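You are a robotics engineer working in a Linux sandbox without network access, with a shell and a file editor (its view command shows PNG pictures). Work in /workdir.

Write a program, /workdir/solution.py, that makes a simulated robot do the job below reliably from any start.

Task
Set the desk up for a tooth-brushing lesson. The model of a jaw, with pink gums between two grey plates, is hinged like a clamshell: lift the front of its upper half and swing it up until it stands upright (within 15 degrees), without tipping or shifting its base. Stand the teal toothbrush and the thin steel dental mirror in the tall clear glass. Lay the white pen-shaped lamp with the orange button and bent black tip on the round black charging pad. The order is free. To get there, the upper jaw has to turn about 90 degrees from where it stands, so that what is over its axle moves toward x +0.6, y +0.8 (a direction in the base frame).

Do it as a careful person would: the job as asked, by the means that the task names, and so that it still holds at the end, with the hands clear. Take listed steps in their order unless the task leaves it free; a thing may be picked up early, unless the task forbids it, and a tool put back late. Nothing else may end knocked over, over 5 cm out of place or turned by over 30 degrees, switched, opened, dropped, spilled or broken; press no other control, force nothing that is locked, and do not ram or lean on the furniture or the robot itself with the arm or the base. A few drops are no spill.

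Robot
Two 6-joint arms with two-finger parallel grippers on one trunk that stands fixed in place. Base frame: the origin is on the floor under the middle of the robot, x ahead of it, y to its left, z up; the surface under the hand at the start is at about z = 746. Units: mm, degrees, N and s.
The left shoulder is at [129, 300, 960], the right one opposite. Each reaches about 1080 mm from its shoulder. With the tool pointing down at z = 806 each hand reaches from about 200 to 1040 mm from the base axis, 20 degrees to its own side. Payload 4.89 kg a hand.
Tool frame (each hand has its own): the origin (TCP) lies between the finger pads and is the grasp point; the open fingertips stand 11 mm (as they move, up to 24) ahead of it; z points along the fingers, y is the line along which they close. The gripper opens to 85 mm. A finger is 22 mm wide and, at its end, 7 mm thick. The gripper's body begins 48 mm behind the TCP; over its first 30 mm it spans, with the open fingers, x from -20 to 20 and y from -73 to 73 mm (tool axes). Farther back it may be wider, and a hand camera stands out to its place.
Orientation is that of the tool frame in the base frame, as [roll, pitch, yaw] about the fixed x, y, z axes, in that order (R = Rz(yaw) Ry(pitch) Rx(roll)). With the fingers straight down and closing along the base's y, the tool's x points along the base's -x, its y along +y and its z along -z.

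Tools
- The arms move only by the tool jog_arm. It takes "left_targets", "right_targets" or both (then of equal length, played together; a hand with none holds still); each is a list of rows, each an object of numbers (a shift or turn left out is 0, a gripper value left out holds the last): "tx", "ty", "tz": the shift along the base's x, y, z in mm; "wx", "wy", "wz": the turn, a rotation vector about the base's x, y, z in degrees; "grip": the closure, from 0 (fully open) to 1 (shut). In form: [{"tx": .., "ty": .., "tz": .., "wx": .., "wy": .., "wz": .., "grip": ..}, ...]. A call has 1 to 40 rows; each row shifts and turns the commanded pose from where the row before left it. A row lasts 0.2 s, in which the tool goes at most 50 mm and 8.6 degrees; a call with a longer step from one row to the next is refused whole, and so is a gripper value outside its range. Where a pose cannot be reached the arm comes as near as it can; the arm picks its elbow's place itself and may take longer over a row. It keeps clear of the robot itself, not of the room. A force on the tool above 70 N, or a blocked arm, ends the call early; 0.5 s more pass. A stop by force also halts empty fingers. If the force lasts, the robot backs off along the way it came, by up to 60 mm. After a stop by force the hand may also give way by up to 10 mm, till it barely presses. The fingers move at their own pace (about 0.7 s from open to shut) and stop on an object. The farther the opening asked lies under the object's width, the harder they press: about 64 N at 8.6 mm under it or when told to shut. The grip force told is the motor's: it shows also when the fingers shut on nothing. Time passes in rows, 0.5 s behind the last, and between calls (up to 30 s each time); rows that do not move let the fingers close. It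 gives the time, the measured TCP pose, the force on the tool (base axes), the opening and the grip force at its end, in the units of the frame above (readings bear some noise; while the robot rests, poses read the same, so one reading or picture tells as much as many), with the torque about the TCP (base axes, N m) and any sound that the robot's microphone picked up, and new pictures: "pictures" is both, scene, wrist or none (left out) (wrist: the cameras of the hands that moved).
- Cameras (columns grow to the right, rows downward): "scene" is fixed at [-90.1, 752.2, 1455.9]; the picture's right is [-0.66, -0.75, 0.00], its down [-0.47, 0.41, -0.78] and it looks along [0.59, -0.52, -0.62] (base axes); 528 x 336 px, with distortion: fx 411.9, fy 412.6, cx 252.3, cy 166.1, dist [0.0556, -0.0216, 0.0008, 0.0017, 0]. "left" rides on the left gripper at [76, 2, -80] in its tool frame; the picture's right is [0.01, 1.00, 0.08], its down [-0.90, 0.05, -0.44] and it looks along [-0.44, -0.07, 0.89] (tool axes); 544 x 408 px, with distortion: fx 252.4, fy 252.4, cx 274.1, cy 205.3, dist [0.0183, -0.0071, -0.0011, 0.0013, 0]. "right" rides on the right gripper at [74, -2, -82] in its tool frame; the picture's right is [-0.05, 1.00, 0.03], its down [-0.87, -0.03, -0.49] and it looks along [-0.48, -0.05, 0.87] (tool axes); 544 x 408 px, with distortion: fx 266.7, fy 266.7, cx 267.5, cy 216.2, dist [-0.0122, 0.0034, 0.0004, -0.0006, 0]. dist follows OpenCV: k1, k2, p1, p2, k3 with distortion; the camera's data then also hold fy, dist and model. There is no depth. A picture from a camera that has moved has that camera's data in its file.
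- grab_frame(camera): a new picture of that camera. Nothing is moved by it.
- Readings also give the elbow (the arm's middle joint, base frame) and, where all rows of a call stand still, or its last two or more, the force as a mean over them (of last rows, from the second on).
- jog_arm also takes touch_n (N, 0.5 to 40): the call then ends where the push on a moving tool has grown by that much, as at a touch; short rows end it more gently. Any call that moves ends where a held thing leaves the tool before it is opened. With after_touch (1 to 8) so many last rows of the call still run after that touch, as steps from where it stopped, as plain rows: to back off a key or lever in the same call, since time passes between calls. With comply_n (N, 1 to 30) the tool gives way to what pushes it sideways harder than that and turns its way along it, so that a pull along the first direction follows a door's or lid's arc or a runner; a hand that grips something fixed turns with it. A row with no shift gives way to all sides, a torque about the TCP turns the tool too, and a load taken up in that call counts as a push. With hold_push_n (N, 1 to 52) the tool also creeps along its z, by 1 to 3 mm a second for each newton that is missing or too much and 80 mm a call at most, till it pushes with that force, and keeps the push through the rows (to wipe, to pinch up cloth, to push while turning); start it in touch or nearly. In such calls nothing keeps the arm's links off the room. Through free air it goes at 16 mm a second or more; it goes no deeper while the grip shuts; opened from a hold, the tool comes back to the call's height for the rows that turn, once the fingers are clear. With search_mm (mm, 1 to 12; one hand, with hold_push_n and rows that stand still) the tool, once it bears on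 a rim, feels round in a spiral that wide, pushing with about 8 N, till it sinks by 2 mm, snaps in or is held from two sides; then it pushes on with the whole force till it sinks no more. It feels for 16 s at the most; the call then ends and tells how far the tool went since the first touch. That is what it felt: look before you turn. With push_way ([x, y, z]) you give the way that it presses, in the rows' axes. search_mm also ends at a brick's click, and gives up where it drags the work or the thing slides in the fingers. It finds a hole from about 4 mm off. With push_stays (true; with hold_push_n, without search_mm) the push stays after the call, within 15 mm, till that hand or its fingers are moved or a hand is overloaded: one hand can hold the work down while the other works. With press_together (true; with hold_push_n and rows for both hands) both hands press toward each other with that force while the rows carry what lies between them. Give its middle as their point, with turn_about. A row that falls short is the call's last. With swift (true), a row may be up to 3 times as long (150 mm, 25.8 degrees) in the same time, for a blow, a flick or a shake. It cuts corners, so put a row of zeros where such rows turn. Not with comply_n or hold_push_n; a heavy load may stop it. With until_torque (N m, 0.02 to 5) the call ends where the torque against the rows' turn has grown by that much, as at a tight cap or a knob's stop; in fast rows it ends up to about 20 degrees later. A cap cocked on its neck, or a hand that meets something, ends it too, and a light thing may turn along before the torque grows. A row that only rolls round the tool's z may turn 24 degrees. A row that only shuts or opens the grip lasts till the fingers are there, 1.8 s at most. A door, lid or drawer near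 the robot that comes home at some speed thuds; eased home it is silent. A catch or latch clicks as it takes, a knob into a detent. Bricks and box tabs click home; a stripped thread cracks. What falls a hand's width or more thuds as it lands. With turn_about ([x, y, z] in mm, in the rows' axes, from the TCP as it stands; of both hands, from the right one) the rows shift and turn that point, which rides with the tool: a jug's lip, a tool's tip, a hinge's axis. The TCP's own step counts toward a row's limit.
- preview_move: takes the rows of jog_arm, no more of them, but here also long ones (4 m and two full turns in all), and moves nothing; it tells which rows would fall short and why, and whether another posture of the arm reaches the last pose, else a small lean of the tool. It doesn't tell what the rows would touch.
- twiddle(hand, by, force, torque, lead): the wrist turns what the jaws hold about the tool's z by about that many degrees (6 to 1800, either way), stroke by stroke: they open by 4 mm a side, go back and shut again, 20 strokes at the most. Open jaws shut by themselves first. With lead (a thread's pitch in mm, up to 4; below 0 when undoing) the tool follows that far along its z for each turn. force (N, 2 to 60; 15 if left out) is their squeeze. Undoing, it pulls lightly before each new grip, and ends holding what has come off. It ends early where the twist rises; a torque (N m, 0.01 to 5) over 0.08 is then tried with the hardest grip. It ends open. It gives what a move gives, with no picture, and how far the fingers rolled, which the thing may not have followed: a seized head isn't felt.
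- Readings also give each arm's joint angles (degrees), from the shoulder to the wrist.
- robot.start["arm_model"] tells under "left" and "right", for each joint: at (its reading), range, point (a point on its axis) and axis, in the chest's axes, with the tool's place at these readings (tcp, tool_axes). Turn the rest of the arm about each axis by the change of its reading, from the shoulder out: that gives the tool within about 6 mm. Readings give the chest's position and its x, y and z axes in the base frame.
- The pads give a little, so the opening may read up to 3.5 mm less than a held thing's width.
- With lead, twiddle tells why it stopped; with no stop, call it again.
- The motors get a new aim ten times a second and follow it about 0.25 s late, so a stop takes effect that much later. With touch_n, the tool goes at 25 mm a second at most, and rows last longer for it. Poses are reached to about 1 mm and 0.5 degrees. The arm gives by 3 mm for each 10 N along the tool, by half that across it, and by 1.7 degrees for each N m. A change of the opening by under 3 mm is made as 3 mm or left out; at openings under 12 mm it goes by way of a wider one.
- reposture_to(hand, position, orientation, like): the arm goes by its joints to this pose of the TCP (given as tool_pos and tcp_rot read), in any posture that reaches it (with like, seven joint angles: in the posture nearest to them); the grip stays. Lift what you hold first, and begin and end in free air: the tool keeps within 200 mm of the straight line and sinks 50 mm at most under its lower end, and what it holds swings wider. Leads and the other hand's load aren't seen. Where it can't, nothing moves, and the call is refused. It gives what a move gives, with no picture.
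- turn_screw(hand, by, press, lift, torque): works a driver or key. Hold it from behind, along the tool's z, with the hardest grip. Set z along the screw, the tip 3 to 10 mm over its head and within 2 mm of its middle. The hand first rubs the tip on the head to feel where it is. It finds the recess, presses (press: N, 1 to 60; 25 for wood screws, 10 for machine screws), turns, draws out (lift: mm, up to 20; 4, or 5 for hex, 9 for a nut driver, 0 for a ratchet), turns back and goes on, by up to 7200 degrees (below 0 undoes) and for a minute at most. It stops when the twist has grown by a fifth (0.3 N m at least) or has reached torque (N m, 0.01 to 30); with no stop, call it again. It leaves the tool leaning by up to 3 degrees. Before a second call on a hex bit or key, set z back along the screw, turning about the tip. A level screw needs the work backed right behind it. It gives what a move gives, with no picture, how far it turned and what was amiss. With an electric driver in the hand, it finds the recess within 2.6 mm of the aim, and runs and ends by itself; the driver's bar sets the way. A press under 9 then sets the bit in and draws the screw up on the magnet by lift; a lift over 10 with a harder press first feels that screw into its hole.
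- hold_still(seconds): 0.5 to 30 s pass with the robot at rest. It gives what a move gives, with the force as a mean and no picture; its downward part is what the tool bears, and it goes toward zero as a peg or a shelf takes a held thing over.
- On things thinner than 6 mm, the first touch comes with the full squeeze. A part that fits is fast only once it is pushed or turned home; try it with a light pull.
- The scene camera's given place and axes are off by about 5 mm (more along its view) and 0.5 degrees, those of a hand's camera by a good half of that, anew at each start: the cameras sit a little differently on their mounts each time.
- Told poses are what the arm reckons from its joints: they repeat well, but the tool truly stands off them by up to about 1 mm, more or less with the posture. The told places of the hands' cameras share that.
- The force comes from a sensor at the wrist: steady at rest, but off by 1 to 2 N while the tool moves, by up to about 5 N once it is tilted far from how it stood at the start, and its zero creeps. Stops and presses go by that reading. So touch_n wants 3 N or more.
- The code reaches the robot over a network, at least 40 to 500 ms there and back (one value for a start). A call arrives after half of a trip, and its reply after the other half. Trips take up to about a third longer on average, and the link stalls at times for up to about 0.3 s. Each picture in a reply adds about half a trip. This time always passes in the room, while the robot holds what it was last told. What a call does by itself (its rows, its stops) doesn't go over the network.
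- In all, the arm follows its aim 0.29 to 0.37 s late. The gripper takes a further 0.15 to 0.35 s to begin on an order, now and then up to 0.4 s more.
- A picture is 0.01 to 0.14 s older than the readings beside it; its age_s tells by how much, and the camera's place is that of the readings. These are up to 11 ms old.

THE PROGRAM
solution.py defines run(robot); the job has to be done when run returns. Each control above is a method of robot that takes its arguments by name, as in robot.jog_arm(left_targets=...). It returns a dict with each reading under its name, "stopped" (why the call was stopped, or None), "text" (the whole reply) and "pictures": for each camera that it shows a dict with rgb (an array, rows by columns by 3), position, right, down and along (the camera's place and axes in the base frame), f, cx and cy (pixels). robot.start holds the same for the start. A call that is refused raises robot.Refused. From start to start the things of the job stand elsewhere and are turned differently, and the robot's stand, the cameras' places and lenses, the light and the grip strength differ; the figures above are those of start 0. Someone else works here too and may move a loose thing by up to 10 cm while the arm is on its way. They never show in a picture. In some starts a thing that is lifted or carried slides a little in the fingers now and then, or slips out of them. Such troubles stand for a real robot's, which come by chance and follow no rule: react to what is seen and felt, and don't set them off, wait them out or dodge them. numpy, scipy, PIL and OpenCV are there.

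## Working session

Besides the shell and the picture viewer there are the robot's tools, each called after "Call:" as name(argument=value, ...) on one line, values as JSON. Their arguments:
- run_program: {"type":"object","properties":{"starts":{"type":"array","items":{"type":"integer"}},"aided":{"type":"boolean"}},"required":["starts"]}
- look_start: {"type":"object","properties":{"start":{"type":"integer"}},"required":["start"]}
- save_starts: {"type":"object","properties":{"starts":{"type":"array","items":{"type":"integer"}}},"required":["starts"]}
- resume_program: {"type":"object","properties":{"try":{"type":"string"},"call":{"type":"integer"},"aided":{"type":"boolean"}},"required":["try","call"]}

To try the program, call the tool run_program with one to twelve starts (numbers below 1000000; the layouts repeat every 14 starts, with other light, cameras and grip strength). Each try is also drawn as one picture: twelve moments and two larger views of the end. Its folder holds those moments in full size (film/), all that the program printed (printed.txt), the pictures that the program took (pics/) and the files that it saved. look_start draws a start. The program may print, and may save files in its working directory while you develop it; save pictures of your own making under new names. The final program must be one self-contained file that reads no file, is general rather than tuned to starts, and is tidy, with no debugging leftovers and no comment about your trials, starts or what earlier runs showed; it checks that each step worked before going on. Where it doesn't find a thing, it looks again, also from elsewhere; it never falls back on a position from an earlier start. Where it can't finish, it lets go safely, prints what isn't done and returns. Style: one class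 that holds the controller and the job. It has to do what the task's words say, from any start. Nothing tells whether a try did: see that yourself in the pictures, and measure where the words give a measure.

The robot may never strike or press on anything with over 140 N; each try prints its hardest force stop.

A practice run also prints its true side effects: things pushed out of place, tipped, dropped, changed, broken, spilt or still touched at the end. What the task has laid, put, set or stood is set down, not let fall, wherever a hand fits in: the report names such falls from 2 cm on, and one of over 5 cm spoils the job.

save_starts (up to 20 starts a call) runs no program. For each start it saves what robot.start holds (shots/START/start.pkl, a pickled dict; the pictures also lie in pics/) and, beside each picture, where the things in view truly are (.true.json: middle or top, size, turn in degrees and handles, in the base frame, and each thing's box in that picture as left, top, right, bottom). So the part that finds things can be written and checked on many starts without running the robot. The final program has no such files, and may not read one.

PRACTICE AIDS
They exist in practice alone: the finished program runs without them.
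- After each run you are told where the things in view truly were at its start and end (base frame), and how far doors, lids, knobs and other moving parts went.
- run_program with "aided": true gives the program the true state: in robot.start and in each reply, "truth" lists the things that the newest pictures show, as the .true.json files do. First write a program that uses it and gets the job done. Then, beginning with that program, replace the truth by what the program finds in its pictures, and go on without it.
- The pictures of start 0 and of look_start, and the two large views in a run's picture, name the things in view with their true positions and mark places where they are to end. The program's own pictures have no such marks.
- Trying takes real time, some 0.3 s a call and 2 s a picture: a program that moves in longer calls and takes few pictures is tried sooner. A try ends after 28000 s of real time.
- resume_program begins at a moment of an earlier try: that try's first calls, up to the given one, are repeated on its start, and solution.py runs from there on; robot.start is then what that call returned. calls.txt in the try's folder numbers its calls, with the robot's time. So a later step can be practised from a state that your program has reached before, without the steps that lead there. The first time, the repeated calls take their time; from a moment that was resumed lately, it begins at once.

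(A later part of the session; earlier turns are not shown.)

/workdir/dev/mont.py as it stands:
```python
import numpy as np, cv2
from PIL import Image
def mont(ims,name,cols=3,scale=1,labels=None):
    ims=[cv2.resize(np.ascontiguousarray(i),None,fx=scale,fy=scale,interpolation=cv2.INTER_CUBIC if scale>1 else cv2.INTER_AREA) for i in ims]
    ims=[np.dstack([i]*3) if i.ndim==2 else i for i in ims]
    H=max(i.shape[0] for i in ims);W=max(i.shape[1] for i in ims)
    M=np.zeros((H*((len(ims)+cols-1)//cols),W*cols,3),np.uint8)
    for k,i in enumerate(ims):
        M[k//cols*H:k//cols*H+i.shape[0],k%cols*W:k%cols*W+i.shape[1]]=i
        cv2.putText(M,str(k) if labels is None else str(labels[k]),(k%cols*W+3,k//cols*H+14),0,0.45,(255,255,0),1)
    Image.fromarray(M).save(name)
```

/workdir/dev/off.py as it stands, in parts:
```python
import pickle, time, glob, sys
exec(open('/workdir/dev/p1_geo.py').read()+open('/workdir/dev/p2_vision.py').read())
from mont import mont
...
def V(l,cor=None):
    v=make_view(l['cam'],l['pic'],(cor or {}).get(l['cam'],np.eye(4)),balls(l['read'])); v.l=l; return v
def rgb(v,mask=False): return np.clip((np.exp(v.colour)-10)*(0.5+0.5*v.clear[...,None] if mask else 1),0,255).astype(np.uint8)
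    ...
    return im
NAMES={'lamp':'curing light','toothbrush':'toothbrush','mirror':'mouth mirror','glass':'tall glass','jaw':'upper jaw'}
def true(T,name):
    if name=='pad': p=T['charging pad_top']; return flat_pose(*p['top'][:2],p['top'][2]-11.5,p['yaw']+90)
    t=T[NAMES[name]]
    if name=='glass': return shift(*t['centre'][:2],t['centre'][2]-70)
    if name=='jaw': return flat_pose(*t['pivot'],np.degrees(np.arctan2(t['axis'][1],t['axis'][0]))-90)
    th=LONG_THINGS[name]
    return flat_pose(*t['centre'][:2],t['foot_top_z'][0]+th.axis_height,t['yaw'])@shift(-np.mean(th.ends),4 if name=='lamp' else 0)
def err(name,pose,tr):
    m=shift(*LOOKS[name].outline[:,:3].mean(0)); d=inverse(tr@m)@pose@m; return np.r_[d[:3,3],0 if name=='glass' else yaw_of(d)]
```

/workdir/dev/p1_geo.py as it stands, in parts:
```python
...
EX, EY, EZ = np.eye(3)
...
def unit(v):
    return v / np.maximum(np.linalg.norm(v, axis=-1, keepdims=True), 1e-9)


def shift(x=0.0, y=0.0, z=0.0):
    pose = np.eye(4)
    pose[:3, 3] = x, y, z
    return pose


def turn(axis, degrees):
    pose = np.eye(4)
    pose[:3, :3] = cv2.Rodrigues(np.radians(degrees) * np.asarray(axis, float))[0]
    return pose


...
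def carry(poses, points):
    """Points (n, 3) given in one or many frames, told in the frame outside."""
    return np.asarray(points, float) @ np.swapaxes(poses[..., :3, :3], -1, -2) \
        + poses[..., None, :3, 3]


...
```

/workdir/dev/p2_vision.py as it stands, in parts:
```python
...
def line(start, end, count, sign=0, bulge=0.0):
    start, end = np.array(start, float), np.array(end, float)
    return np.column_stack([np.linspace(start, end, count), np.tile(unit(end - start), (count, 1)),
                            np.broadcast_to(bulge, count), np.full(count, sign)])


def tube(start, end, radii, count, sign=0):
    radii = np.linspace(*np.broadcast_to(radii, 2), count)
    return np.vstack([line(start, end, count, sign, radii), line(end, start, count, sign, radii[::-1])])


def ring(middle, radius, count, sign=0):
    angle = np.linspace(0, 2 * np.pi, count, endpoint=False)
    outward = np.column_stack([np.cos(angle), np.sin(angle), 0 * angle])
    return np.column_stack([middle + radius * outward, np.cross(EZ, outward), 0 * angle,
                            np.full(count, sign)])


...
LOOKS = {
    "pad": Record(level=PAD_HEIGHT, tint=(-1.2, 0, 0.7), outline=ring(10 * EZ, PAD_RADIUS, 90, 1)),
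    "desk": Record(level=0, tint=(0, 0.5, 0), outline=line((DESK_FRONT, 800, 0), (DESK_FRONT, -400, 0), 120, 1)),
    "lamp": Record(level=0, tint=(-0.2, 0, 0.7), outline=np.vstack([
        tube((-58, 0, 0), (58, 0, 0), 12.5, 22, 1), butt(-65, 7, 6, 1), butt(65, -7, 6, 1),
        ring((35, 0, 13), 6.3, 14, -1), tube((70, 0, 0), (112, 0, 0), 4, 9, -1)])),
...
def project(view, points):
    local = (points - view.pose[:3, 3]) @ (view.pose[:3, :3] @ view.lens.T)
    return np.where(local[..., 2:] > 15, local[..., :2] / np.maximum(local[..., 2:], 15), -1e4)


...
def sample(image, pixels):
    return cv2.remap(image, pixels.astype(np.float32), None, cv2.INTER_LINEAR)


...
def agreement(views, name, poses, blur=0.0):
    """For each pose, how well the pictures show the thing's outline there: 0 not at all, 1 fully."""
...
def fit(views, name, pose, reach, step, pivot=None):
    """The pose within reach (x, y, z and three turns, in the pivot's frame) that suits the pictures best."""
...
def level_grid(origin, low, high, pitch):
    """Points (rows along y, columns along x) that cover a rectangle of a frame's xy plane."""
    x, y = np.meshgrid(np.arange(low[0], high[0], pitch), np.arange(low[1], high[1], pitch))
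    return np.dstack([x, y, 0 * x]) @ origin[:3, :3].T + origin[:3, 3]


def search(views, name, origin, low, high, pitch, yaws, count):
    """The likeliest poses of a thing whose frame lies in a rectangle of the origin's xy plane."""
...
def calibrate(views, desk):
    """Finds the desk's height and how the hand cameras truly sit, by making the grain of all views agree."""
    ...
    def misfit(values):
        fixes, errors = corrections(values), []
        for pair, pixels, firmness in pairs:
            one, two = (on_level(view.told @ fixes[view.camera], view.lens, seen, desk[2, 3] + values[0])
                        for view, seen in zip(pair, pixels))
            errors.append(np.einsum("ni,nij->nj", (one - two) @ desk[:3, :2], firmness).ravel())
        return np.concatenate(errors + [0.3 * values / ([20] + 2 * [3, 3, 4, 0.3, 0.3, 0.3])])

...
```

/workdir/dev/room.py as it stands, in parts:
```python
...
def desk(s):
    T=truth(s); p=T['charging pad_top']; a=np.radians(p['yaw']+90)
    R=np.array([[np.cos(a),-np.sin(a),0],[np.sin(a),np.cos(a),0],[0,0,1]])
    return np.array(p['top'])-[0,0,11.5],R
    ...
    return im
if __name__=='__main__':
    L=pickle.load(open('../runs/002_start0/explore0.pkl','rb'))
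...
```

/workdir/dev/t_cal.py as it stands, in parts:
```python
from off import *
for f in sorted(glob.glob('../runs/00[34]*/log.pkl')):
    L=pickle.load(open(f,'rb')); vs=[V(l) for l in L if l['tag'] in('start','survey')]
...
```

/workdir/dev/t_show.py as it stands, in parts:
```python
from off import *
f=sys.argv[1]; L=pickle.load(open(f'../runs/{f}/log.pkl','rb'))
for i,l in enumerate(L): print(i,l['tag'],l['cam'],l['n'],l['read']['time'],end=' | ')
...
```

View /tmp/a.png

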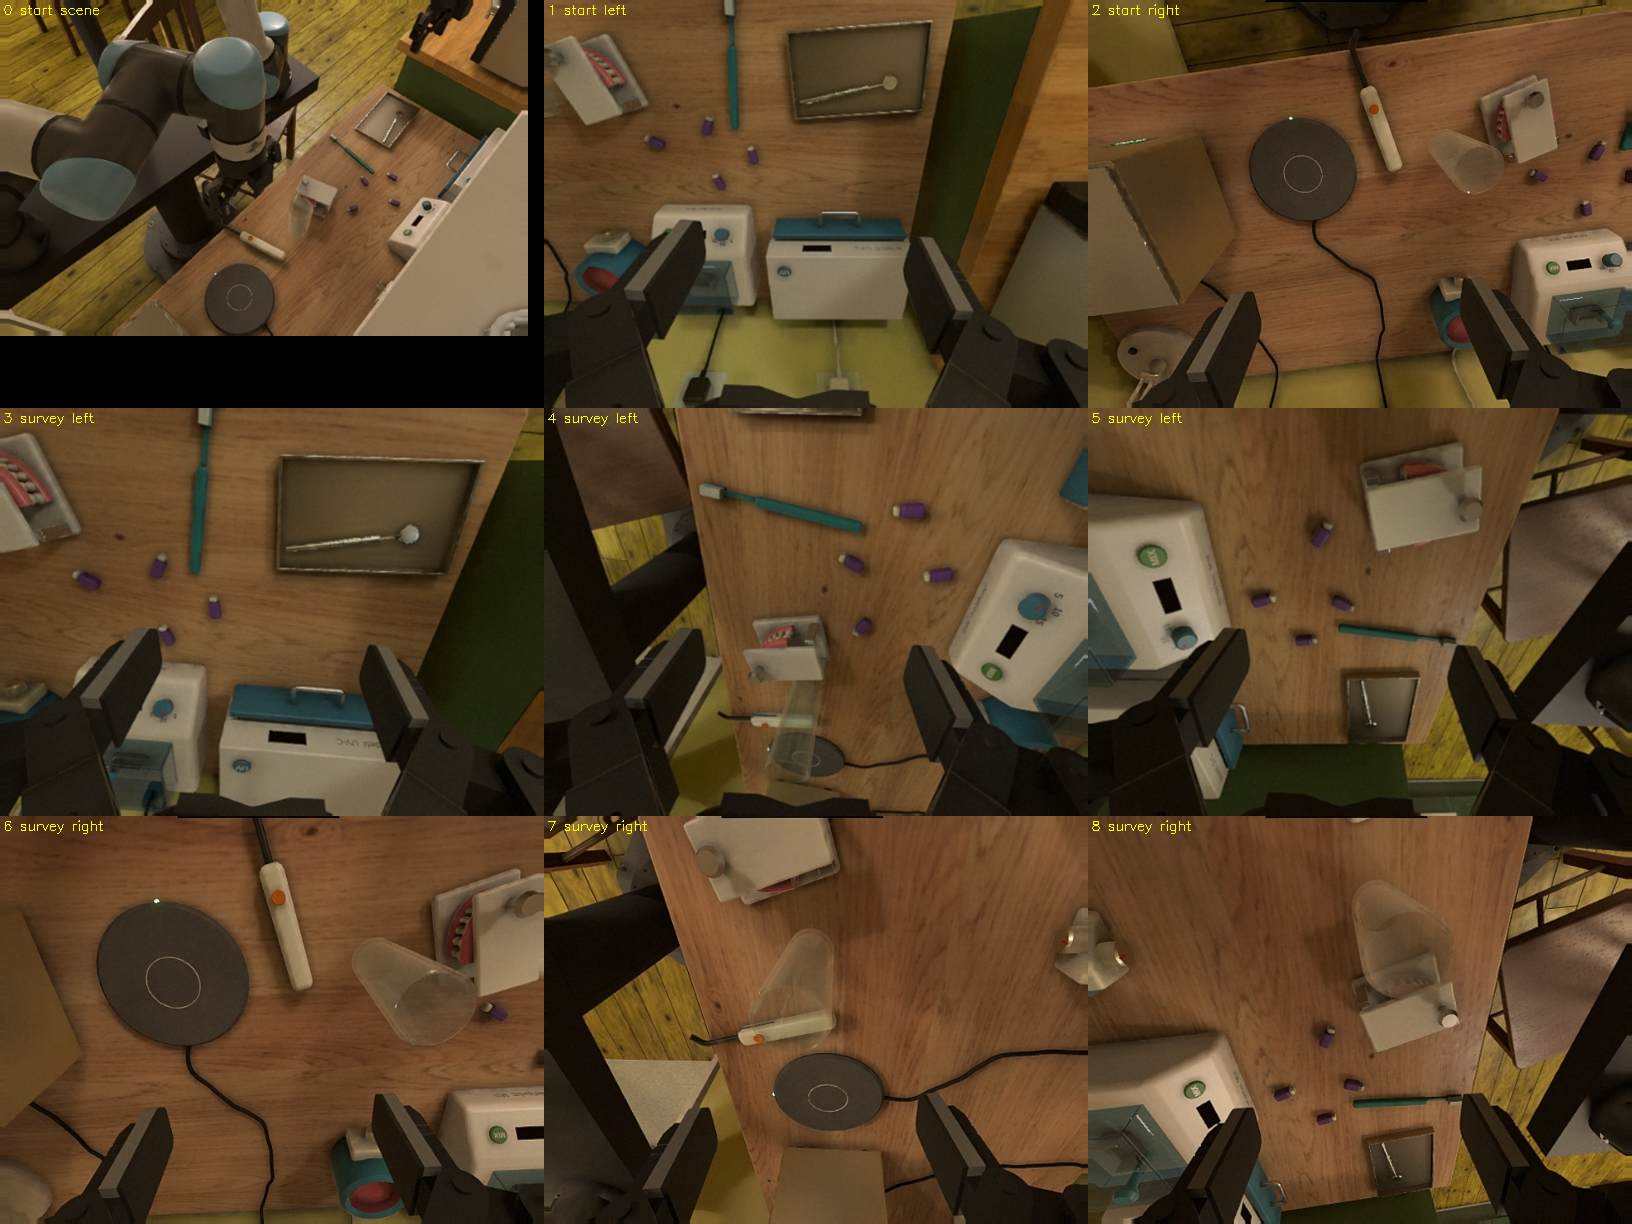

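```bash
cd /workdir/dev && cat > t_find.py <<'E'
from off import *
HEIGHT={'lamp':11,'toothbrush':5.5,'mirror':7.5,'glass':0,'jaw':46}
def find(vs,name,desk,count=4):
    yaws=[0] if name=='glass' else range(0,360,4 if name=='jaw' else 2)
    gs=search(vs,name,desk@shift(z=HEIGHT[name]),(-230,-130),(330,860),2.0,yaws,count)
    out=[]
    for g in gs:
        for g2 in ([g] if name=='glass' else [g, g@shift(*LOOKS[name].outline[:,:3].mean(0)*(2,0,0))@turn(EZ,180)][:1]):
            out.append(fit(vs,name,g2,(6,4,0,0,0,0 if name=='glass' else 3),(2,2,0,0,0,1.5)))
    return sorted(out,key=lambda f:-f.score)
if __name__=='__main__':
  for f in sorted(glob.glob('../runs/00[34]*/log.pkl')):
    L=pickle.load(open(f,'rb')); c=pickle.load(open(f.replace('log.','cal.').replace('../runs/','cache/').replace('/cal','_cal'),'rb'))
    vs=[V(l,c.corrections) for l in L if l['tag'] in('start','survey')][1:]
    print(f)
    for name in sys.argv[1:] or HEIGHT:
        t=time.time(); r=find(vs,name,c.desk); tr=true(vs[-1].l['T'],name)
        print('  ',name,err(name,r[0].pose,tr),[round(float(x.score),2) for x in r],round(time.time()-t,1))
E
python t_find.py
```

```text
../runs/003_start0/log.pkl
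   lamp [-0.2  1.   1.3  0.7] [0.77, 0.49, 0.39, 0.39] 1.5
   toothbrush [1.1 0.3 1.3 0.5] [0.73, 0.57, 0.44, 0.25] 1.7
   mirror [-189.3   47.9    1.3   60.2] [0.47, 0.45, 0.45, 0.44] 1.7
   glass [-10.5 246.8   1.3   0. ] [0.09, 0.07, 0.07, 0.05] 0.8
   jaw [-0.7  0.5  1.3  2.2] [0.4, 0.34, 0.24, 0.24] 1.4
../runs/004_start1/log.pkl
   lamp [-0.  -0.7 -1.3 -0.1] [0.72, 0.42, 0.36, 0.29] 1.6
   toothbrush [-0.1  0.4 -1.3 -0.1] [0.77, 0.6, 0.47, 0.26] 1.5
   mirror [-251.3    0.4   -1.3 -107.6] [0.5, 0.45, 0.43, 0.4] 1.4
   glass [-2.5 -1.7 -2.3  0. ] [0.32, 0.12, 0.07, 0.04] 0.7
   jaw [ 2.9  1.1 -1.3 -0.5] [0.38, 0.34, 0.29, 0.28] 1.1
../runs/004_start11/log.pkl
   lamp [ 0.3 -0.4  0.3 -0.6] [0.74, 0.49, 0.2, 0.19] 1.5
   toothbrush [-1.1  1.   0.3 -0.2] [0.71, 0.52, 0.46, 0.22] 1.6
   mirror [-265.    67.2    0.3   -1.3] [0.45, 0.43, 0.43, 0.43] 1.4
   glass [-226.5  175.6    0.3    0. ] [0.08, 0.07, 0.07, 0.06] 0.7
   jaw [-2.2  0.1  0.3 -2. ] [0.36, 0.35, 0.26, 0.24] 1.2
../runs/004_start12/log.pkl
   lamp [-0.8  0.4  2.7 -0.4] [0.8, 0.47, 0.33, 0.32] 1.3
   toothbrush [ 0.3  1.4  2.7 -0.2] [0.79, 0.59, 0.51, 0.29] 1.4
   mirror [-230.3  -38.8    2.7  -63.2] [0.52, 0.48, 0.47, 0.42] 1.4
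   glass [ 49.4 167.1   2.7   0. ] [0.11, 0.09, 0.08, 0.06] 0.7
   jaw [1.2 1.4 2.7 1.3] [0.34, 0.3, 0.27, 0.22] 1.2
../runs/004_start2/log.pkl
   lamp [0.3 0.8 0.7 0.4] [0.82, 0.51, 0.41, 0.33] 1.5
   toothbrush [ 0.9  0.8  0.7 -0.5] [0.73, 0.44, 0.29, 0.23] 1.6
   mirror [-355.    10.6    0.7 -167.8] [0.46, 0.45, 0.44, 0.4] 1.5
   glass [376.  339.    0.7   0. ] [0.2, 0.09, 0.08, 0.04] 0.7
   jaw [-4.   0.8  0.7 -0.4] [0.38, 0.35, 0.24, 0.23] 1.2
../runs/004_start4/log.pkl
   lamp [-0.5  0.6  0.5  0.1] [0.69, 0.42, 0.34, 0.29] 1.5
   toothbrush [ 0.8 -0.1  0.5 -0.2] [0.72, 0.49, 0.28, 0.21] 1.7
   mirror [-208.8   50.4    0.5  140.6] [0.47, 0.47, 0.45, 0.45] 1.5
   glass [ 54.1 529.4   0.5   0. ] [0.11, 0.07, 0.05, 0.05] 0.7
   jaw [-1.5  0.8  0.5 -0.9] [0.34, 0.31, 0.17, 0.12] 1.1
../runs/004_start8/log.pkl
   lamp [-0.2  1.7  0.2 -0.2] [0.62, 0.4, 0.29, 0.25] 1.4
   toothbrush [-0.4  1.1  0.2  0.2] [0.74, 0.56, 0.46, 0.22] 1.5
   mirror [-1.4  0.8  0.2 -0.3] [0.51, 0.45, 0.43, 0.42] 1.6
   glass [-0.4  0.3  0.2  0. ] [0.25, 0.07, 0.07, 0.04] 0.7
   jaw [5.1 1.9 0.2 0.2] [0.34, 0.34, 0.22, 0.19] 1.1
```

```bash
cd /workdir/dev && cat >> off.py <<'E'
def load(f):
    f=glob.glob(f'/workdir/runs/{f}/log.pkl')[0]; L=pickle.load(open(f,'rb'))
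    return L,pickle.load(open('/workdir/dev/cache/'+f.split('/')[-2]+'_cal.pkl','rb'))
def crop(v,items,centre,mm=110,size=400,dots=True):
    c=project(v,centre); r=mm*v.lens[0,0]/np.linalg.norm(centre-v.pose[:3,3]); s=size/(2*r)
    M=np.array([[s,0,size/2-s*c[0]],[0,s,size/2-s*c[1]]]); im=cv2.warpAffine(rgb(v),M,(size,size),flags=cv2.INTER_CUBIC)
    im=np.clip(im*(200/max(np.percentile(im,97),30)),0,255).astype(np.uint8)
    for name,pose in items if dots else ():
        o=LOOKS[name].outline; p=carry(pose,o[:,:3]); t=o[:,3:6]@pose[:3,:3].T
        for x,y in project(v,p+o[:,6:7]*unit(np.cross(p-v.pose[:3,3],t)))*s+M[:,2]:
            if 0<=x<size and 0<=y<size: cv2.circle(im,(int(x+.5),int(y+.5)),1,(0,255,255),-1)
    return im
RUNS=['003_start0','004_start1','004_start2','004_start4','004_start8','004_start11','004_start12']
E
cat > t1.py <<'E'
from off import *
ims=[];lab=[]
name=sys.argv[1]
for f in RUNS[:int(sys.argv[2])]:
    L,c=load(f)
    for l in [l for l in L if l['tag'] in('locate '+name,'confirm '+name)][:4]:
        v=V(l,c.corrections); p=true(l['T'],name)
        ims.append(crop(v,[(name,p)],carry(p,LOOKS[name].outline[:,:3]).mean(0),95)); lab.append(f"{f[9:]} {agreement([v],name,p[None])[0]:.2f} {l['T']['upper jaw']['now']}")
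mont(ims,'/tmp/a.png',4,1,lab)
E
python t1.py jaw 3
```

```text
(no output)
```

View /tmp/a.png

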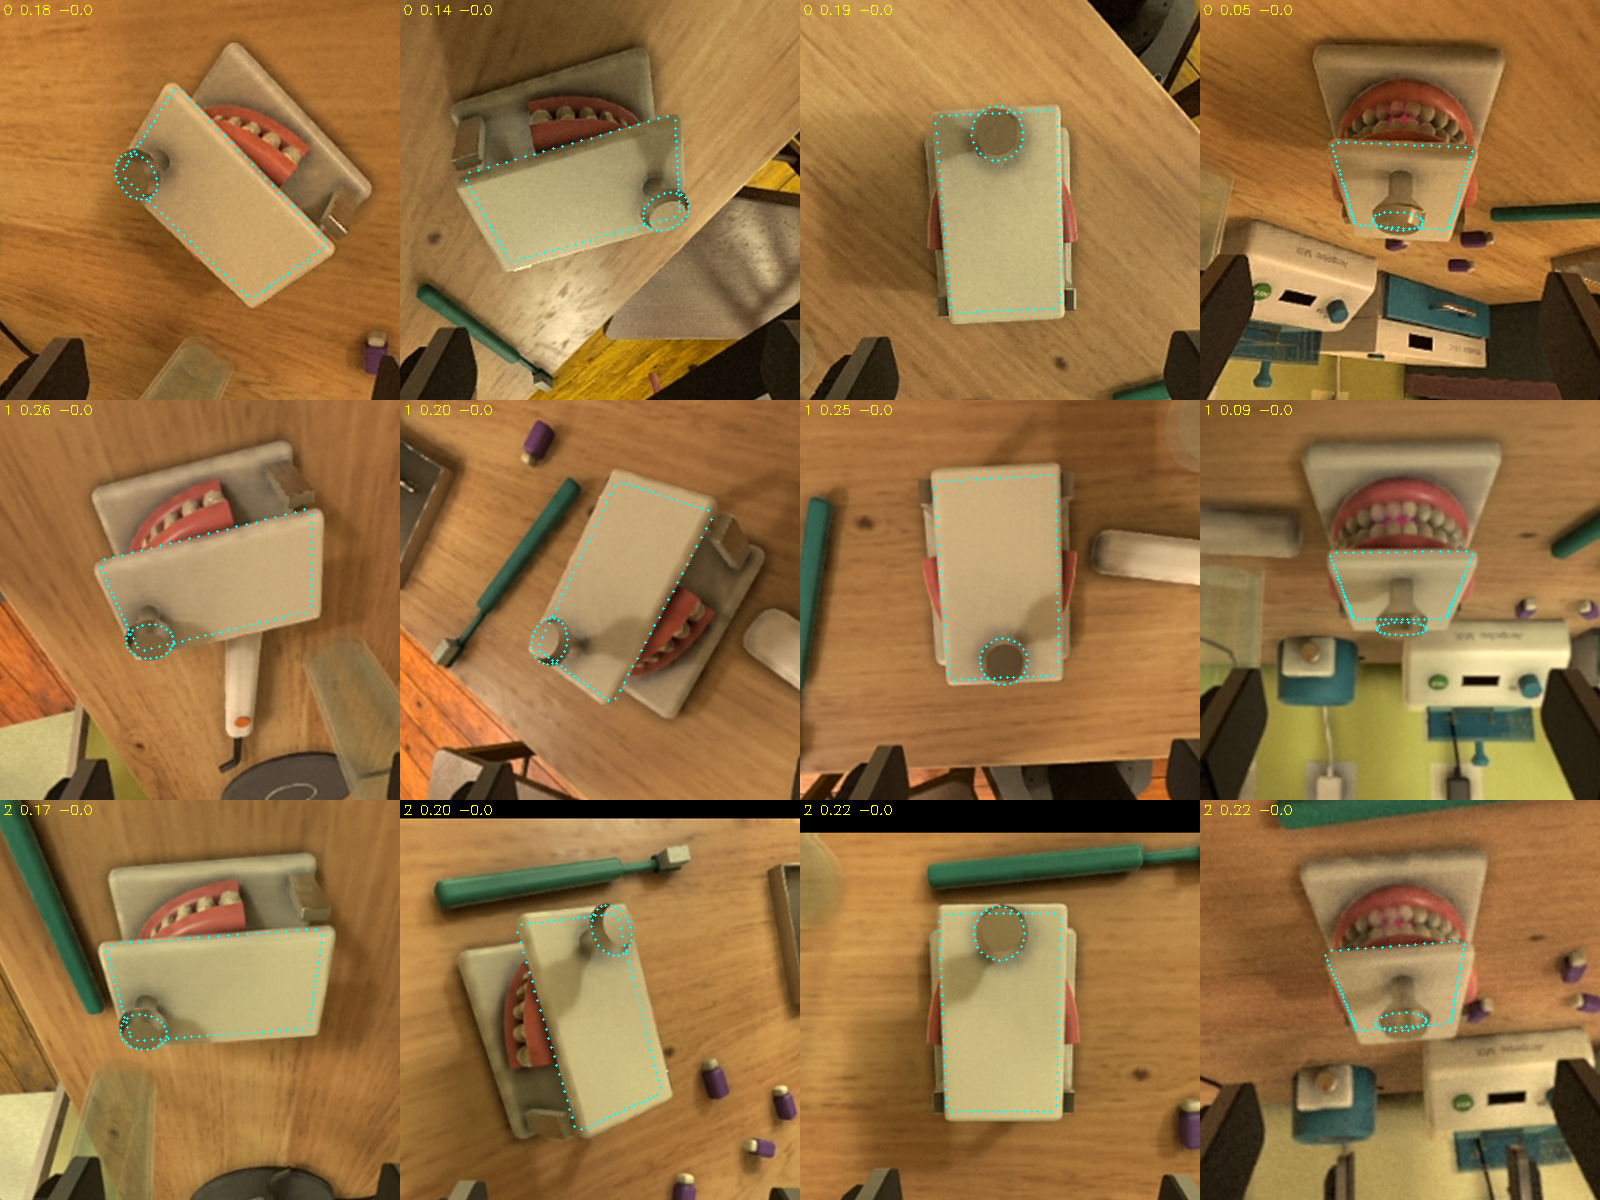

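```bash
cd /workdir/dev && cat > t_cal2.py <<'E'
from off import *
src=open('p2_vision.py').read().replace('[20] + 2 * [3','[0.002] + 2 * [3'); exec(src)
for f in RUNS:
    L,c=load(f); vs=[V(l) for l in L if l['tag'] in('start','survey','locate jaw','locate lamp','locate glass','locate toothbrush')]
    d=true(L[0]['T'],'pad'); d[2,3]=L[0]['T']['toothbrush']['foot_top_z'][0]
    c2=calibrate(vs[1:],d); print(f,c.values,'\n   ',c2.values,c2.support,c2.total)
    pickle.dump(c2,open(f'cache/{f}_true.pkl','wb'))
E
python t_cal2.py; python - <<'E'
import pickle
L=pickle.load(open('/workdir/runs/004_start8/log.pkl','rb'))
for k,v in L[5]['T'].items(): print(k,v)
E
```

```text
003_start0 [-2.7  0.7  2.6 -5.7 -0.1  0.  -0.1 -0.1 -2.8  4.6 -0.2  0.3 -0.2] 
    [-0.6  0.6  2.4 -3.5 -0.1 -0.1 -0.   0.6 -3.2  4.8 -0.   0.1 -0. ] 3838 4726
004_start1 [-7.3  0.2 -1.9 -3.1 -0.   0.3 -0.1 -1.6 -1.7  3.5 -0.   0.2  0.2] 
    [ 0.3 -0.1 -1.2 -4.4 -0.   0.4 -0.1 -1.3 -1.3  2.3 -0.1  0.2  0.1] 7299 8141
004_start2 [ 3.7  2.   2.4 -3.8 -0.  -0.1  0.7  0.7 -0.4 -2.1  0.1 -0.1  0.1] 
    [ 0.4  2.   1.  -2.8 -0.1 -0.1  0.5  0.9 -0.5 -1.4  0.1 -0.1 -0. ] 11315 12683
004_start4 [ 4.5 -0.7 -0.9 -9.4  0.1  0.4 -0.1  2.3  3.2 -3.7 -0.   0.1  0. ] 
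    [ 0.2 -0.7 -1.4 -9.2  0.1  0.4 -0.1  2.2  3.  -3.5 -0.   0.1  0.1] 11801 12699
004_start8 [-2.8 -4.9 -1.2  3.8  0.   0.  -0.1 -0.2 -1.6 -3.   0.1  0.1  0.5] 
    [ 0.  -5.  -0.6  4.3  0.  -0.   0.  -0.2 -1.4 -2.6  0.2  0.1  0.6] 3074 3521
004_start11 [-2.7 -2.1  0.8  0.8  0.   0.1  0.2 -1.8  0.4 -5.  -0.1 -0.2  0.1] 
    [ 0.  -1.9  0.1  1.  -0.1  0.1  0.1 -1.9  0.8 -4.7 -0.1 -0.1  0. ] 4230 4560
004_start12 [ 9.7 -3.4  2.6 -2.2 -0.1  0.3  0.3 -3.2  2.7 -2.  -0.1  0.1  0. ] 
    [ 0.7 -2.8  1.3 -0.5 -0.1  0.2  0.3 -2.7  1.7 -0.8 -0.1 -0.   0.1] 4316 4704
upper jaw {'name': 'upper jaw', 'centre': [448.0, 232.0, 795.0], 'handles': [[424.0, 223.0, 821.0]], 'moves': 'turns', 'axis': [-0.36, 0.93, 0.0], 'pivot': [495.0, 250.0, 793.0], 'now': -0.0, 'shut_open': [0.0, 95.0]}
toothbrush {'name': 'toothbrush', 'centre': [424.0, 427.0, 755.0], 'size': [180.0, 12.0, 15.0], 'yaw': 178.0, 'tilt': 0, 'foot_top_z': [747.0, 762.0]}
tall glass {'name': 'tall glass', 'centre': [491.0, 133.0, 817.0], 'size': [60.0, 57.0, 140.0], 'yaw': 87.0, 'tilt': 0, 'foot_top_z': [747.0, 887.0]}
mouth mirror {'name': 'mouth mirror', 'centre': [441.0, 600.0, 755.0], 'size': [150.0, 21.0, 7.0], 'yaw': 107.0, 'tilt': 0, 'foot_top_z': [751.0, 758.0]}
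curing light {'name': 'curing light', 'centre': [427.0, 26.0, 758.0], 'size': [202.0, 32.0, 22.0], 'yaw': -161.0, 'tilt': 0, 'foot_top_z': [747.0, 769.0]}
charging pad_top {'name': 'charging pad', 'top': [523.0, -93.0, 759.0], 'size': [140.0, 140.0], 'yaw': -85.0}
microwave time dial {'name': 'microwave time dial', 'centre': [473.0, 878.0, 1064.0], 'handles': [[470.0, 878.0, 1064.0]], 'moves': 'turns', 'axis': [1.0, 0.09, 0.0], 'pivot': [484.0, 879.0, 1064.0], 'now': 0.0, 'shut_open': [0.0, 330.0]}
microwave start button {'name': 'microwave start button', 'centre': [483.0, 857.0, 956.0], 'handles': [[482.0, 856.0, 956.0]], 'moves': 'slides', 'axis': [1.0, 0.09, 0.0], 'now': -0.0, 'shut_open': [0.0, 2.0]}
curing light button {'name': 'curing light button', 'centre': [429.0, 22.0, 771.0], 'handles': [[429.0, 22.0, 772.0]], 'moves': 'slides', 'axis': [0.0, 0.0, -1.0], 'now': -0.0, 'shut_open': [0.0, 2.0]}
instrument tray {'name': 'instrument tray', 'centre': [414.0, 612.0, 754.0], 'size': [120.0, 200.0, 14.0], 'yaw': -171.0, 'tilt': 0, 'foot_top_z': [747.0, 761.0]}
sterilising start button {'name': 'sterilising start button', 'centre': [721.0, 521.0, 855.0], 'handles': [[721.0, 521.0, 857.0]], 'moves': 'slides', 'axis': [0.0, 0.0, -1.0], 'now': -0.0, 'shut_open': [0.0, 2.0]}
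charging pad {'name': 'charging pad', 'centre': [523.0, -93.0, 753.0], 'size': [170.0, 166.0, 12.0], 'yaw': -85.0, 'tilt': 0, 'foot_top_z': [747.0, 759.0]}
cement capsule {'name': 'cement capsule', 'centre': [556.0, 452.0, 754.0], 'size': [31.0, 14.0, 14.0], 'yaw': -167.0, 'tilt': 0, 'foot_top_z': [747.0, 761.0]}
mixing time dial {'name': 'mixing time dial', 'centre': [682.0, 407.0, 817.0], 'handles': [[681.0, 407.0, 819.0]], 'moves': 'turns', 'axis': [0.63, 0.05, -0.77], 'pivot': [688.0, 408.0, 810.0], 'now': -50.0, 'shut_open': [-50.0, 50.0]}
bath lid {'name': 'bath lid', 'centre': [548.0, -362.0, 943.0], 'size': [262.0, 168.0, 31.0], 'yaw': -85.0, 'tilt': 0, 'foot_top_z': [927.0, 958.0], 'handles': [[548.0, -362.0, 953.0]]}
sterilising box drawer {'name': 'sterilising box drawer', 'centre': [711.0, 616.0, 772.0], 'handles': [[641.0, 610.0, 783.0]], 'moves': 'slides', 'axis': [-1.0, -0.09, 0.0], 'now': 0.0, 'shut_open': [0.0, 125.0]}
jaw model {'name': 'jaw model', 'centre': [456.0, 236.0, 772.0], 'size': [84.0, 101.0, 50.0], 'yaw': -69.0, 'tilt': 0, 'foot_top_z': [747.0, 797.0]}
mixer start button {'name': 'mixer start button', 'centre': [695.0, 313.0, 812.0], 'handles': [[693.0, 313.0, 813.0]], 'moves': 'slides', 'axis': [0.63, 0.05, -0.77], 'now': -0.0, 'shut_open': [0.0, 2.0]}
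capsule mixer hood {'name': 'capsule mixer hood', 'centre': [776.0, 370.0, 861.0], 'handles': [[744.0, 368.0, 892.0]], 'moves': 'turns', 'axis': [-0.09, 1.0, 0.0], 'pivot': [828.0, 375.0, 837.0], 'now': -0.0, 'shut_open': [0.0, 85.0]}
capsule mixer {'name': 'capsule mixer', 'centre': [759.0, 369.0, 800.0], 'size': [170.0, 190.0, 105.0], 'yaw': -85.0, 'tilt': 0, 'foot_top_z': [747.0, 852.0]}
wax heat dial {'name': 'wax heat dial', 'centre': [736.0, 172.0, 774.0], 'handles': [[733.0, 172.0, 774.0]], 'moves': 'turns', 'axis': [1.0, 0.09, 0.0], 'pivot': [745.0, 173.0, 774.0], 'now': 0.0, 'shut_open': [0.0, 120.0]}
```

```bash
cd /workdir/dev && cat >> off.py <<'E'
def loadt(f):
    L,c=load(f); return L,pickle.load(open(f'/workdir/dev/cache/{f}_true.pkl','rb'))
def tune(name,make,x0,steps,data,rounds=3,refit=None):
    """data: list of [views,pose]"""
    x=np.array(x0,float)
    def sc(x,blur):
        LOOKS[name].outline=make(*x); return np.mean([agreement(vs,name,p[None],blur)[0] for vs,p in data])
    for r in range(rounds):
        blur=1.5 if r==0 else 0
        for it in range(3):
            for i in range(len(x)):
                c=x[i]+steps[i]*np.arange(-4,5)/(1+r); s=[sc(np.r_[x[:i],a,x[i+1:]],blur) for a in c]; x[i]=c[np.argmax(s)]
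        print(x,round(sc(x,0),3))
        if refit:
            for d in data: d[1]=fit(d[0],name,d[1],*refit).pose
    return x
E
cat > t2.py <<'E'
from off import *
data=[];tr=[]
for f in RUNS:
    L,c=loadt(f); ls=[l for l in L if l['tag'] in('locate jaw','confirm jaw')][:4]
    data.append([[V(l,c.corrections) for l in ls],true(ls[0]['T'],'jaw')]); tr.append(data[-1][1])
def plate(x0,x1,w,z,b,n=(22,14),s=1):
    return np.vstack([line((x0+4,-w,z),(x1-4,-w,z),n[0],s,b),line((x1-4,w,z),(x0+4,w,z),n[0],s,b),line((x0,w-4,z),(x0,4-w,z),n[1],s,b),line((x1,4-w,z),(x1,w-4,z),n[1],s,b)])
a=tune('jaw',plate,(-90,4,28,3,3),[.7]*5,data,refit=((1,1,0,0,0,1),(1,1,0,0,0,1)))
for d,t in zip(data,tr): print(err('jaw',d[1],t))
b=tune('jaw',plate,(-91,7,40,-43,2),[.7]*5,data)
k=tune('jaw',lambda x,z,r,b:np.column_stack([ring((x,0,z),r,24)[:,:6],np.full(24,b),np.zeros(24)]),(-76,30,9,2),[.5]*4,data)
ims=[]
LOOKS['jaw'].outline=np.vstack([plate(*a),plate(*b),LOOKS['jaw'].outline])
for vs,p in data[3:6]:
    for v in vs: ims.append(crop(v,[('jaw',p)],carry(p,[(-45,0,0)])[0],95))
mont(ims,'/tmp/a.png',4)
E
python t2.py
```

```text
[-90.7   6.1  28.7   7.2   1.6] 0.55
[-91.    6.8  28.    8.6   1.6] 0.723
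[-90.8   6.6  27.5   8.6   1.8] 0.753
[-0.2  0.2 -0.   0.5]
[-0.3 -0.4 -0.  -0.2]
[-0.2  1.3 -0.  -0. ]
[ 0.4  0.2 -0.   0.1]
[ 0.8  0.  -0.  -0.2]
[ 0.5 -1.3 -0.   0.1]
[-0.6 -0.8 -0.   0.4]
[-90.3   7.   40.7 -39.5   2. ] 0.434
[-90.6   7.   40.7 -39.9   2. ] 0.435
[-90.6   7.   40.7 -39.6   2. ] 0.435
[-76.   30.5   8.5   2. ] 0.517
[-76.   30.2   8.5   2. ] 0.521
[-75.8  30.2   8.5   2. ] 0.522
```

View /tmp/a.png

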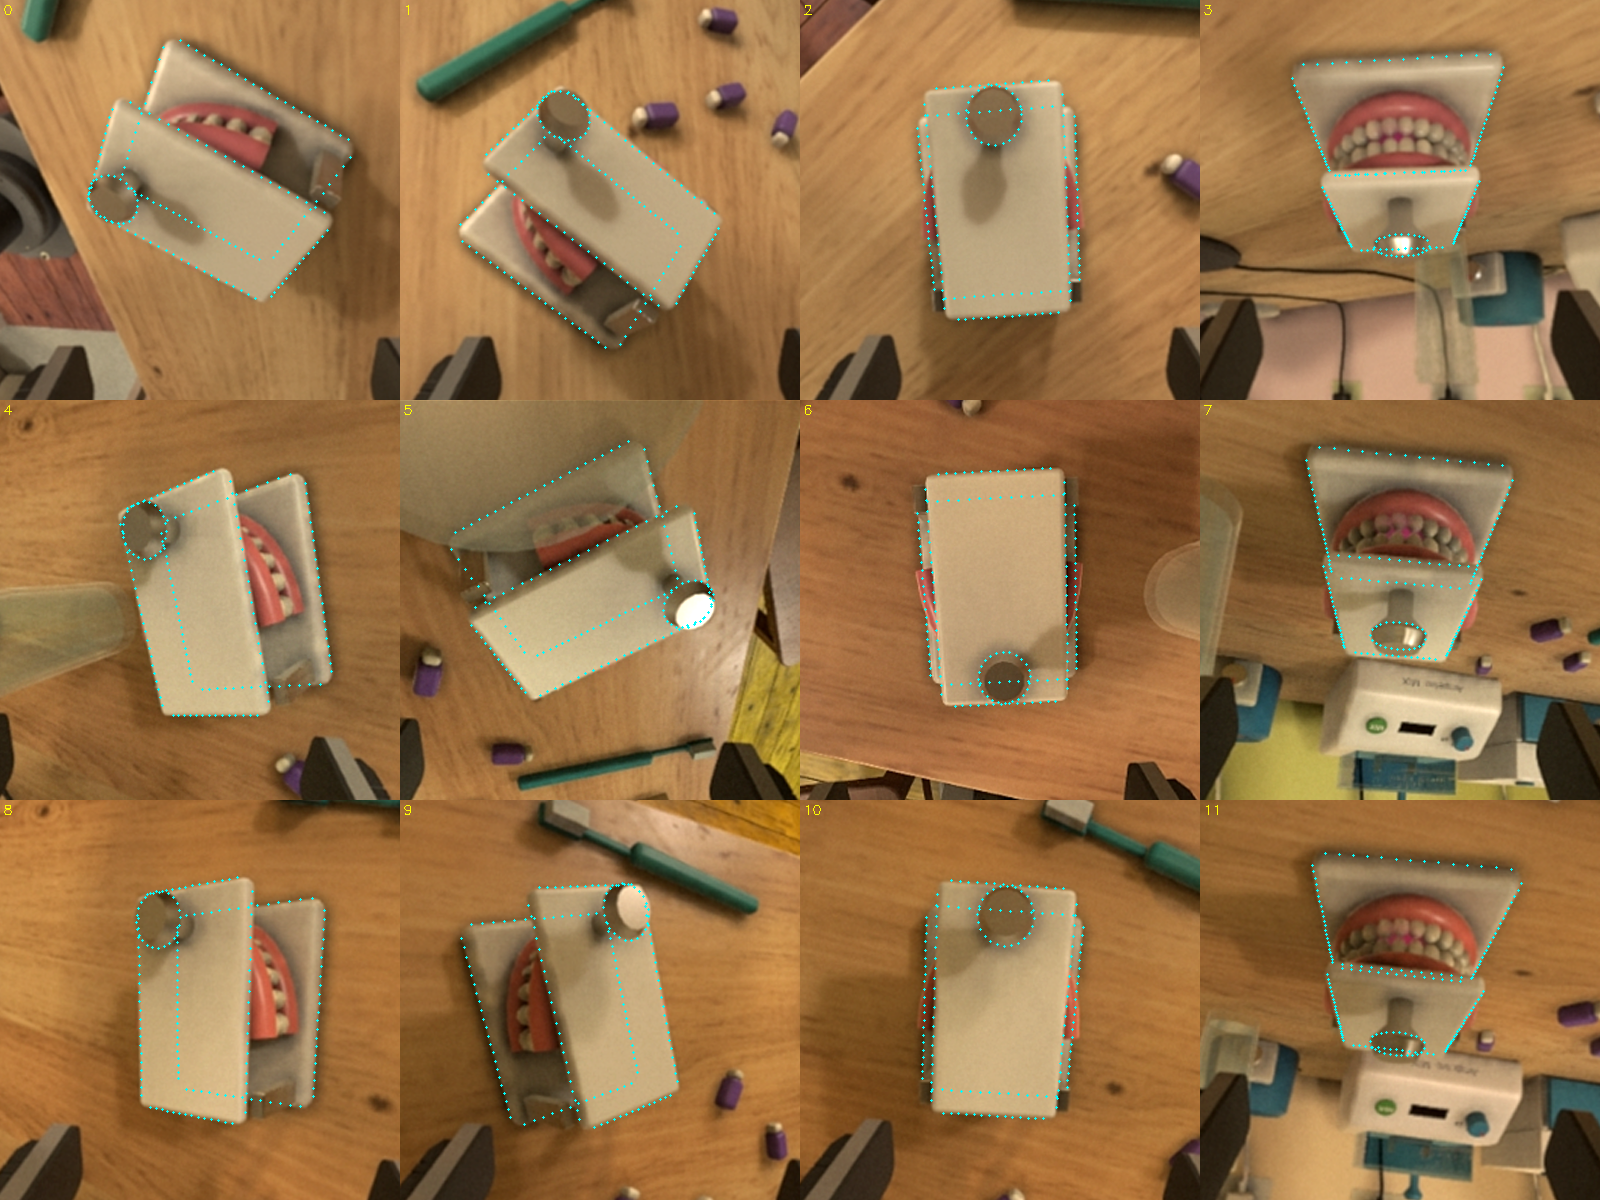

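```bash
cd /workdir/dev && cat > t3.py <<'E'
from off import *
data=[];tr=[]
for f in RUNS:
    L,c=loadt(f); ls=[l for l in L if l['tag'] in('locate glass','confirm glass')][:3]
    if not ls: continue
    data.append([[V(l,c.corrections) for l in ls],true(ls[0]['T'],'glass')]); tr.append(data[-1][1])
R=((1,1,0,0,0,0),(1,1,0,0,0,0))
a=tune('glass',lambda a,b:tube((0,0,6),(0,0,134),(a,b),16,1),(23,29),[.5]*2,data,refit=R); A=LOOKS['glass'].outline
for d,t in zip(data,tr): print(err('glass',d[1],t))
b=tune('glass',lambda z,r:ring(z*EZ,r,48,1),(140,29),[.5]*2,data); B=LOOKS['glass'].outline
b=tune('glass',lambda z,r:ring(z*EZ,r,48,0),(140,29),[.5]*2,data)
b=tune('glass',lambda z,r:ring(z*EZ,r,24,1),(1,23),[.5]*2,data); C=LOOKS['glass'].outline
ims=[]
LOOKS['glass'].outline=np.vstack([A,B,C])
for vs,p in data[:4]:
    for v in vs: ims.append(crop(v,[('glass',p)],carry(p,[(0,0,80)])[0],95))
mont(ims,'/tmp/a.png',4)
E
python t3.py
```

```text
[27. 31.] 0.425
[27. 31.] 0.479
[27. 31.] 0.479
[-1.2  1.2 -0.   0. ]
[ 0.   1.1 -0.   0. ]
[ 0.   0.9 -0.   0. ]
[ 2.3  1.8 -0.   0. ]
[ 1.3 -0.7 -0.   0. ]
[ 0.4 -0.9 -0.   0. ]
[ 0.1 -0.2 -0.   0. ]
[140.5  30. ] 0.548
[140.5  30. ] 0.548
[140.3  30.2] 0.55
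[141.5  29.5] 0.4
[141.8  29.5] 0.4
[141.8  29.5] 0.4
[-5. 19.] 0.108
[-8.  19.5] 0.126
[-10.   19.8] 0.139
```

View /tmp/a.png

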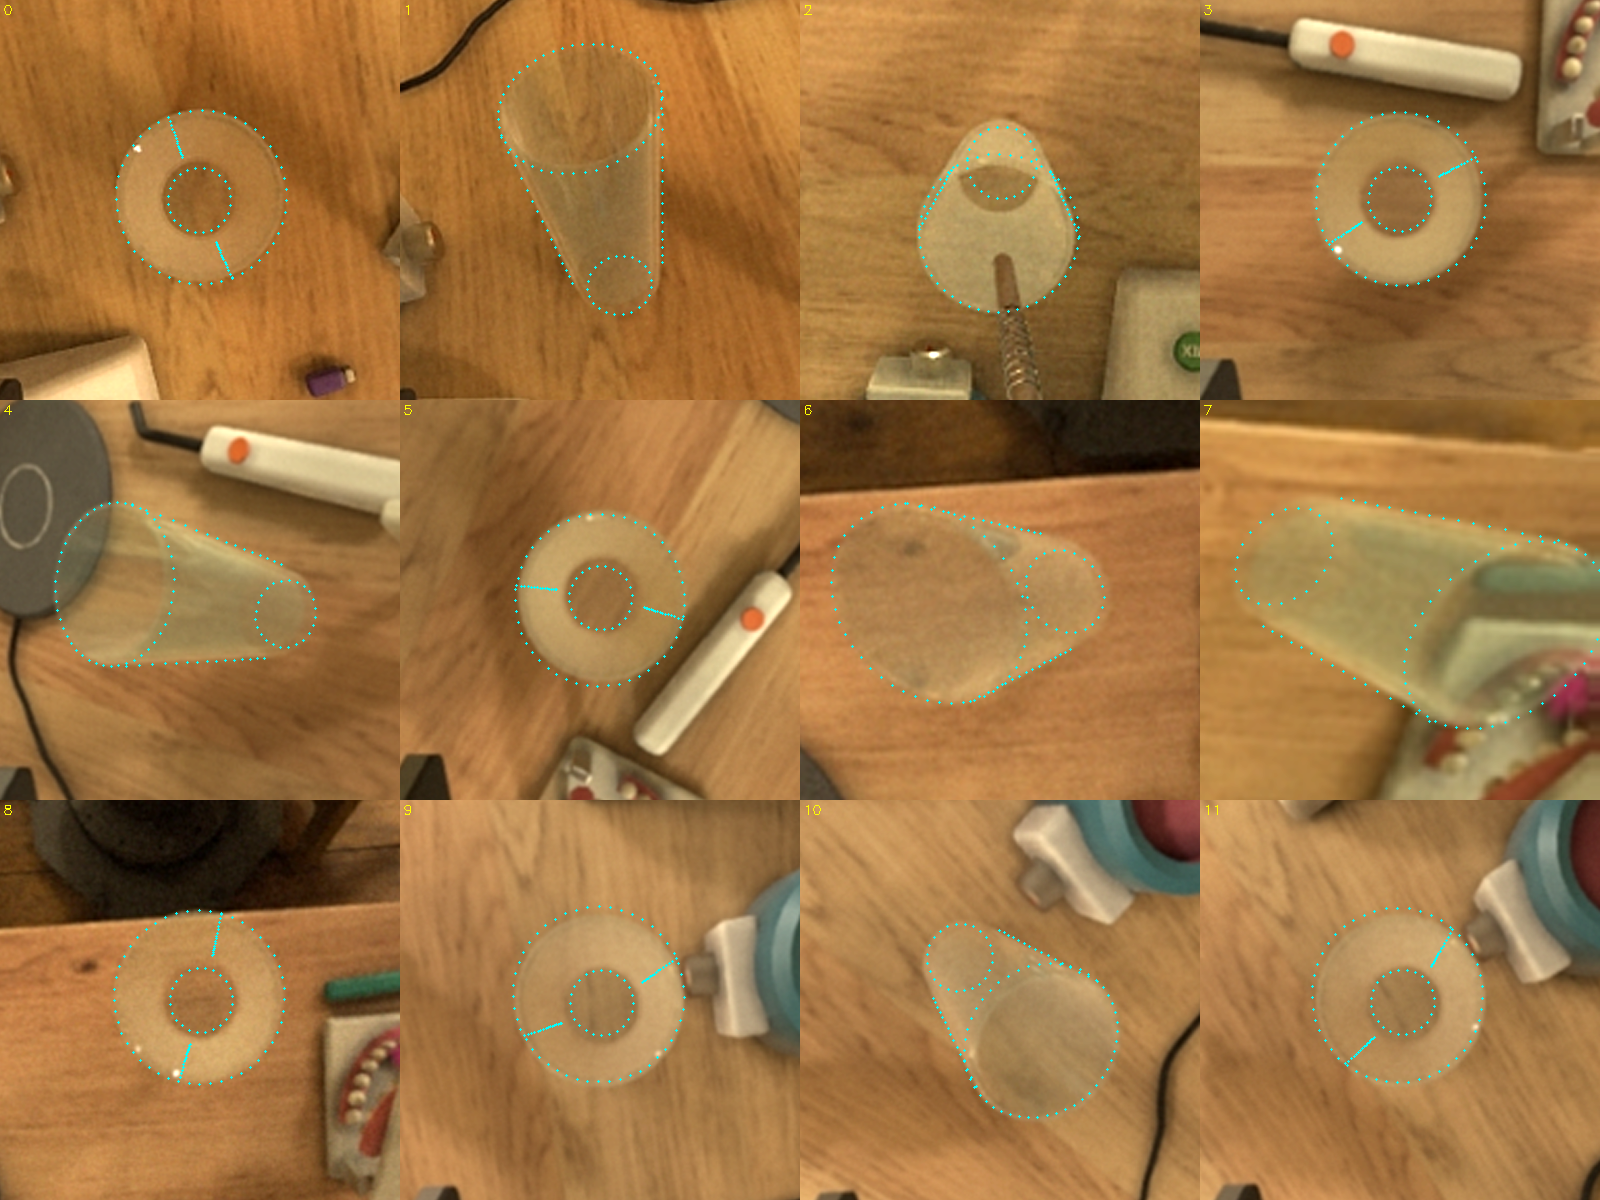

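```bash
cd /workdir/dev && cat > t4.py <<'E'
from off import *
ims=[];lab=[]
for f in RUNS:
    L,c=loadt(f); ls=[L[3]]+[l for l in L if l['tag'] in('locate mirror','confirm mirror')][:2]
    for l in ls:
        v=V(l,c.corrections); p=true(l['T'],'mirror')
        g=level_grid(p,(-25,-30),(175,30),0.38); im=sample(rgb(v),project(v,g)); im=np.clip(im*(180/np.percentile(im,95)),0,255).astype(np.uint8)
        ims.append(im); lab.append(f"{f[9:]} {agreement([v],'mirror',p[None])[0]:.2f}")
    while len(ims)%3: ims.append(ims[-1]*0); lab.append('')
mont(ims,'/tmp/a.png',3,1,lab)
E
python t4.py
```

```text
(no output)
```

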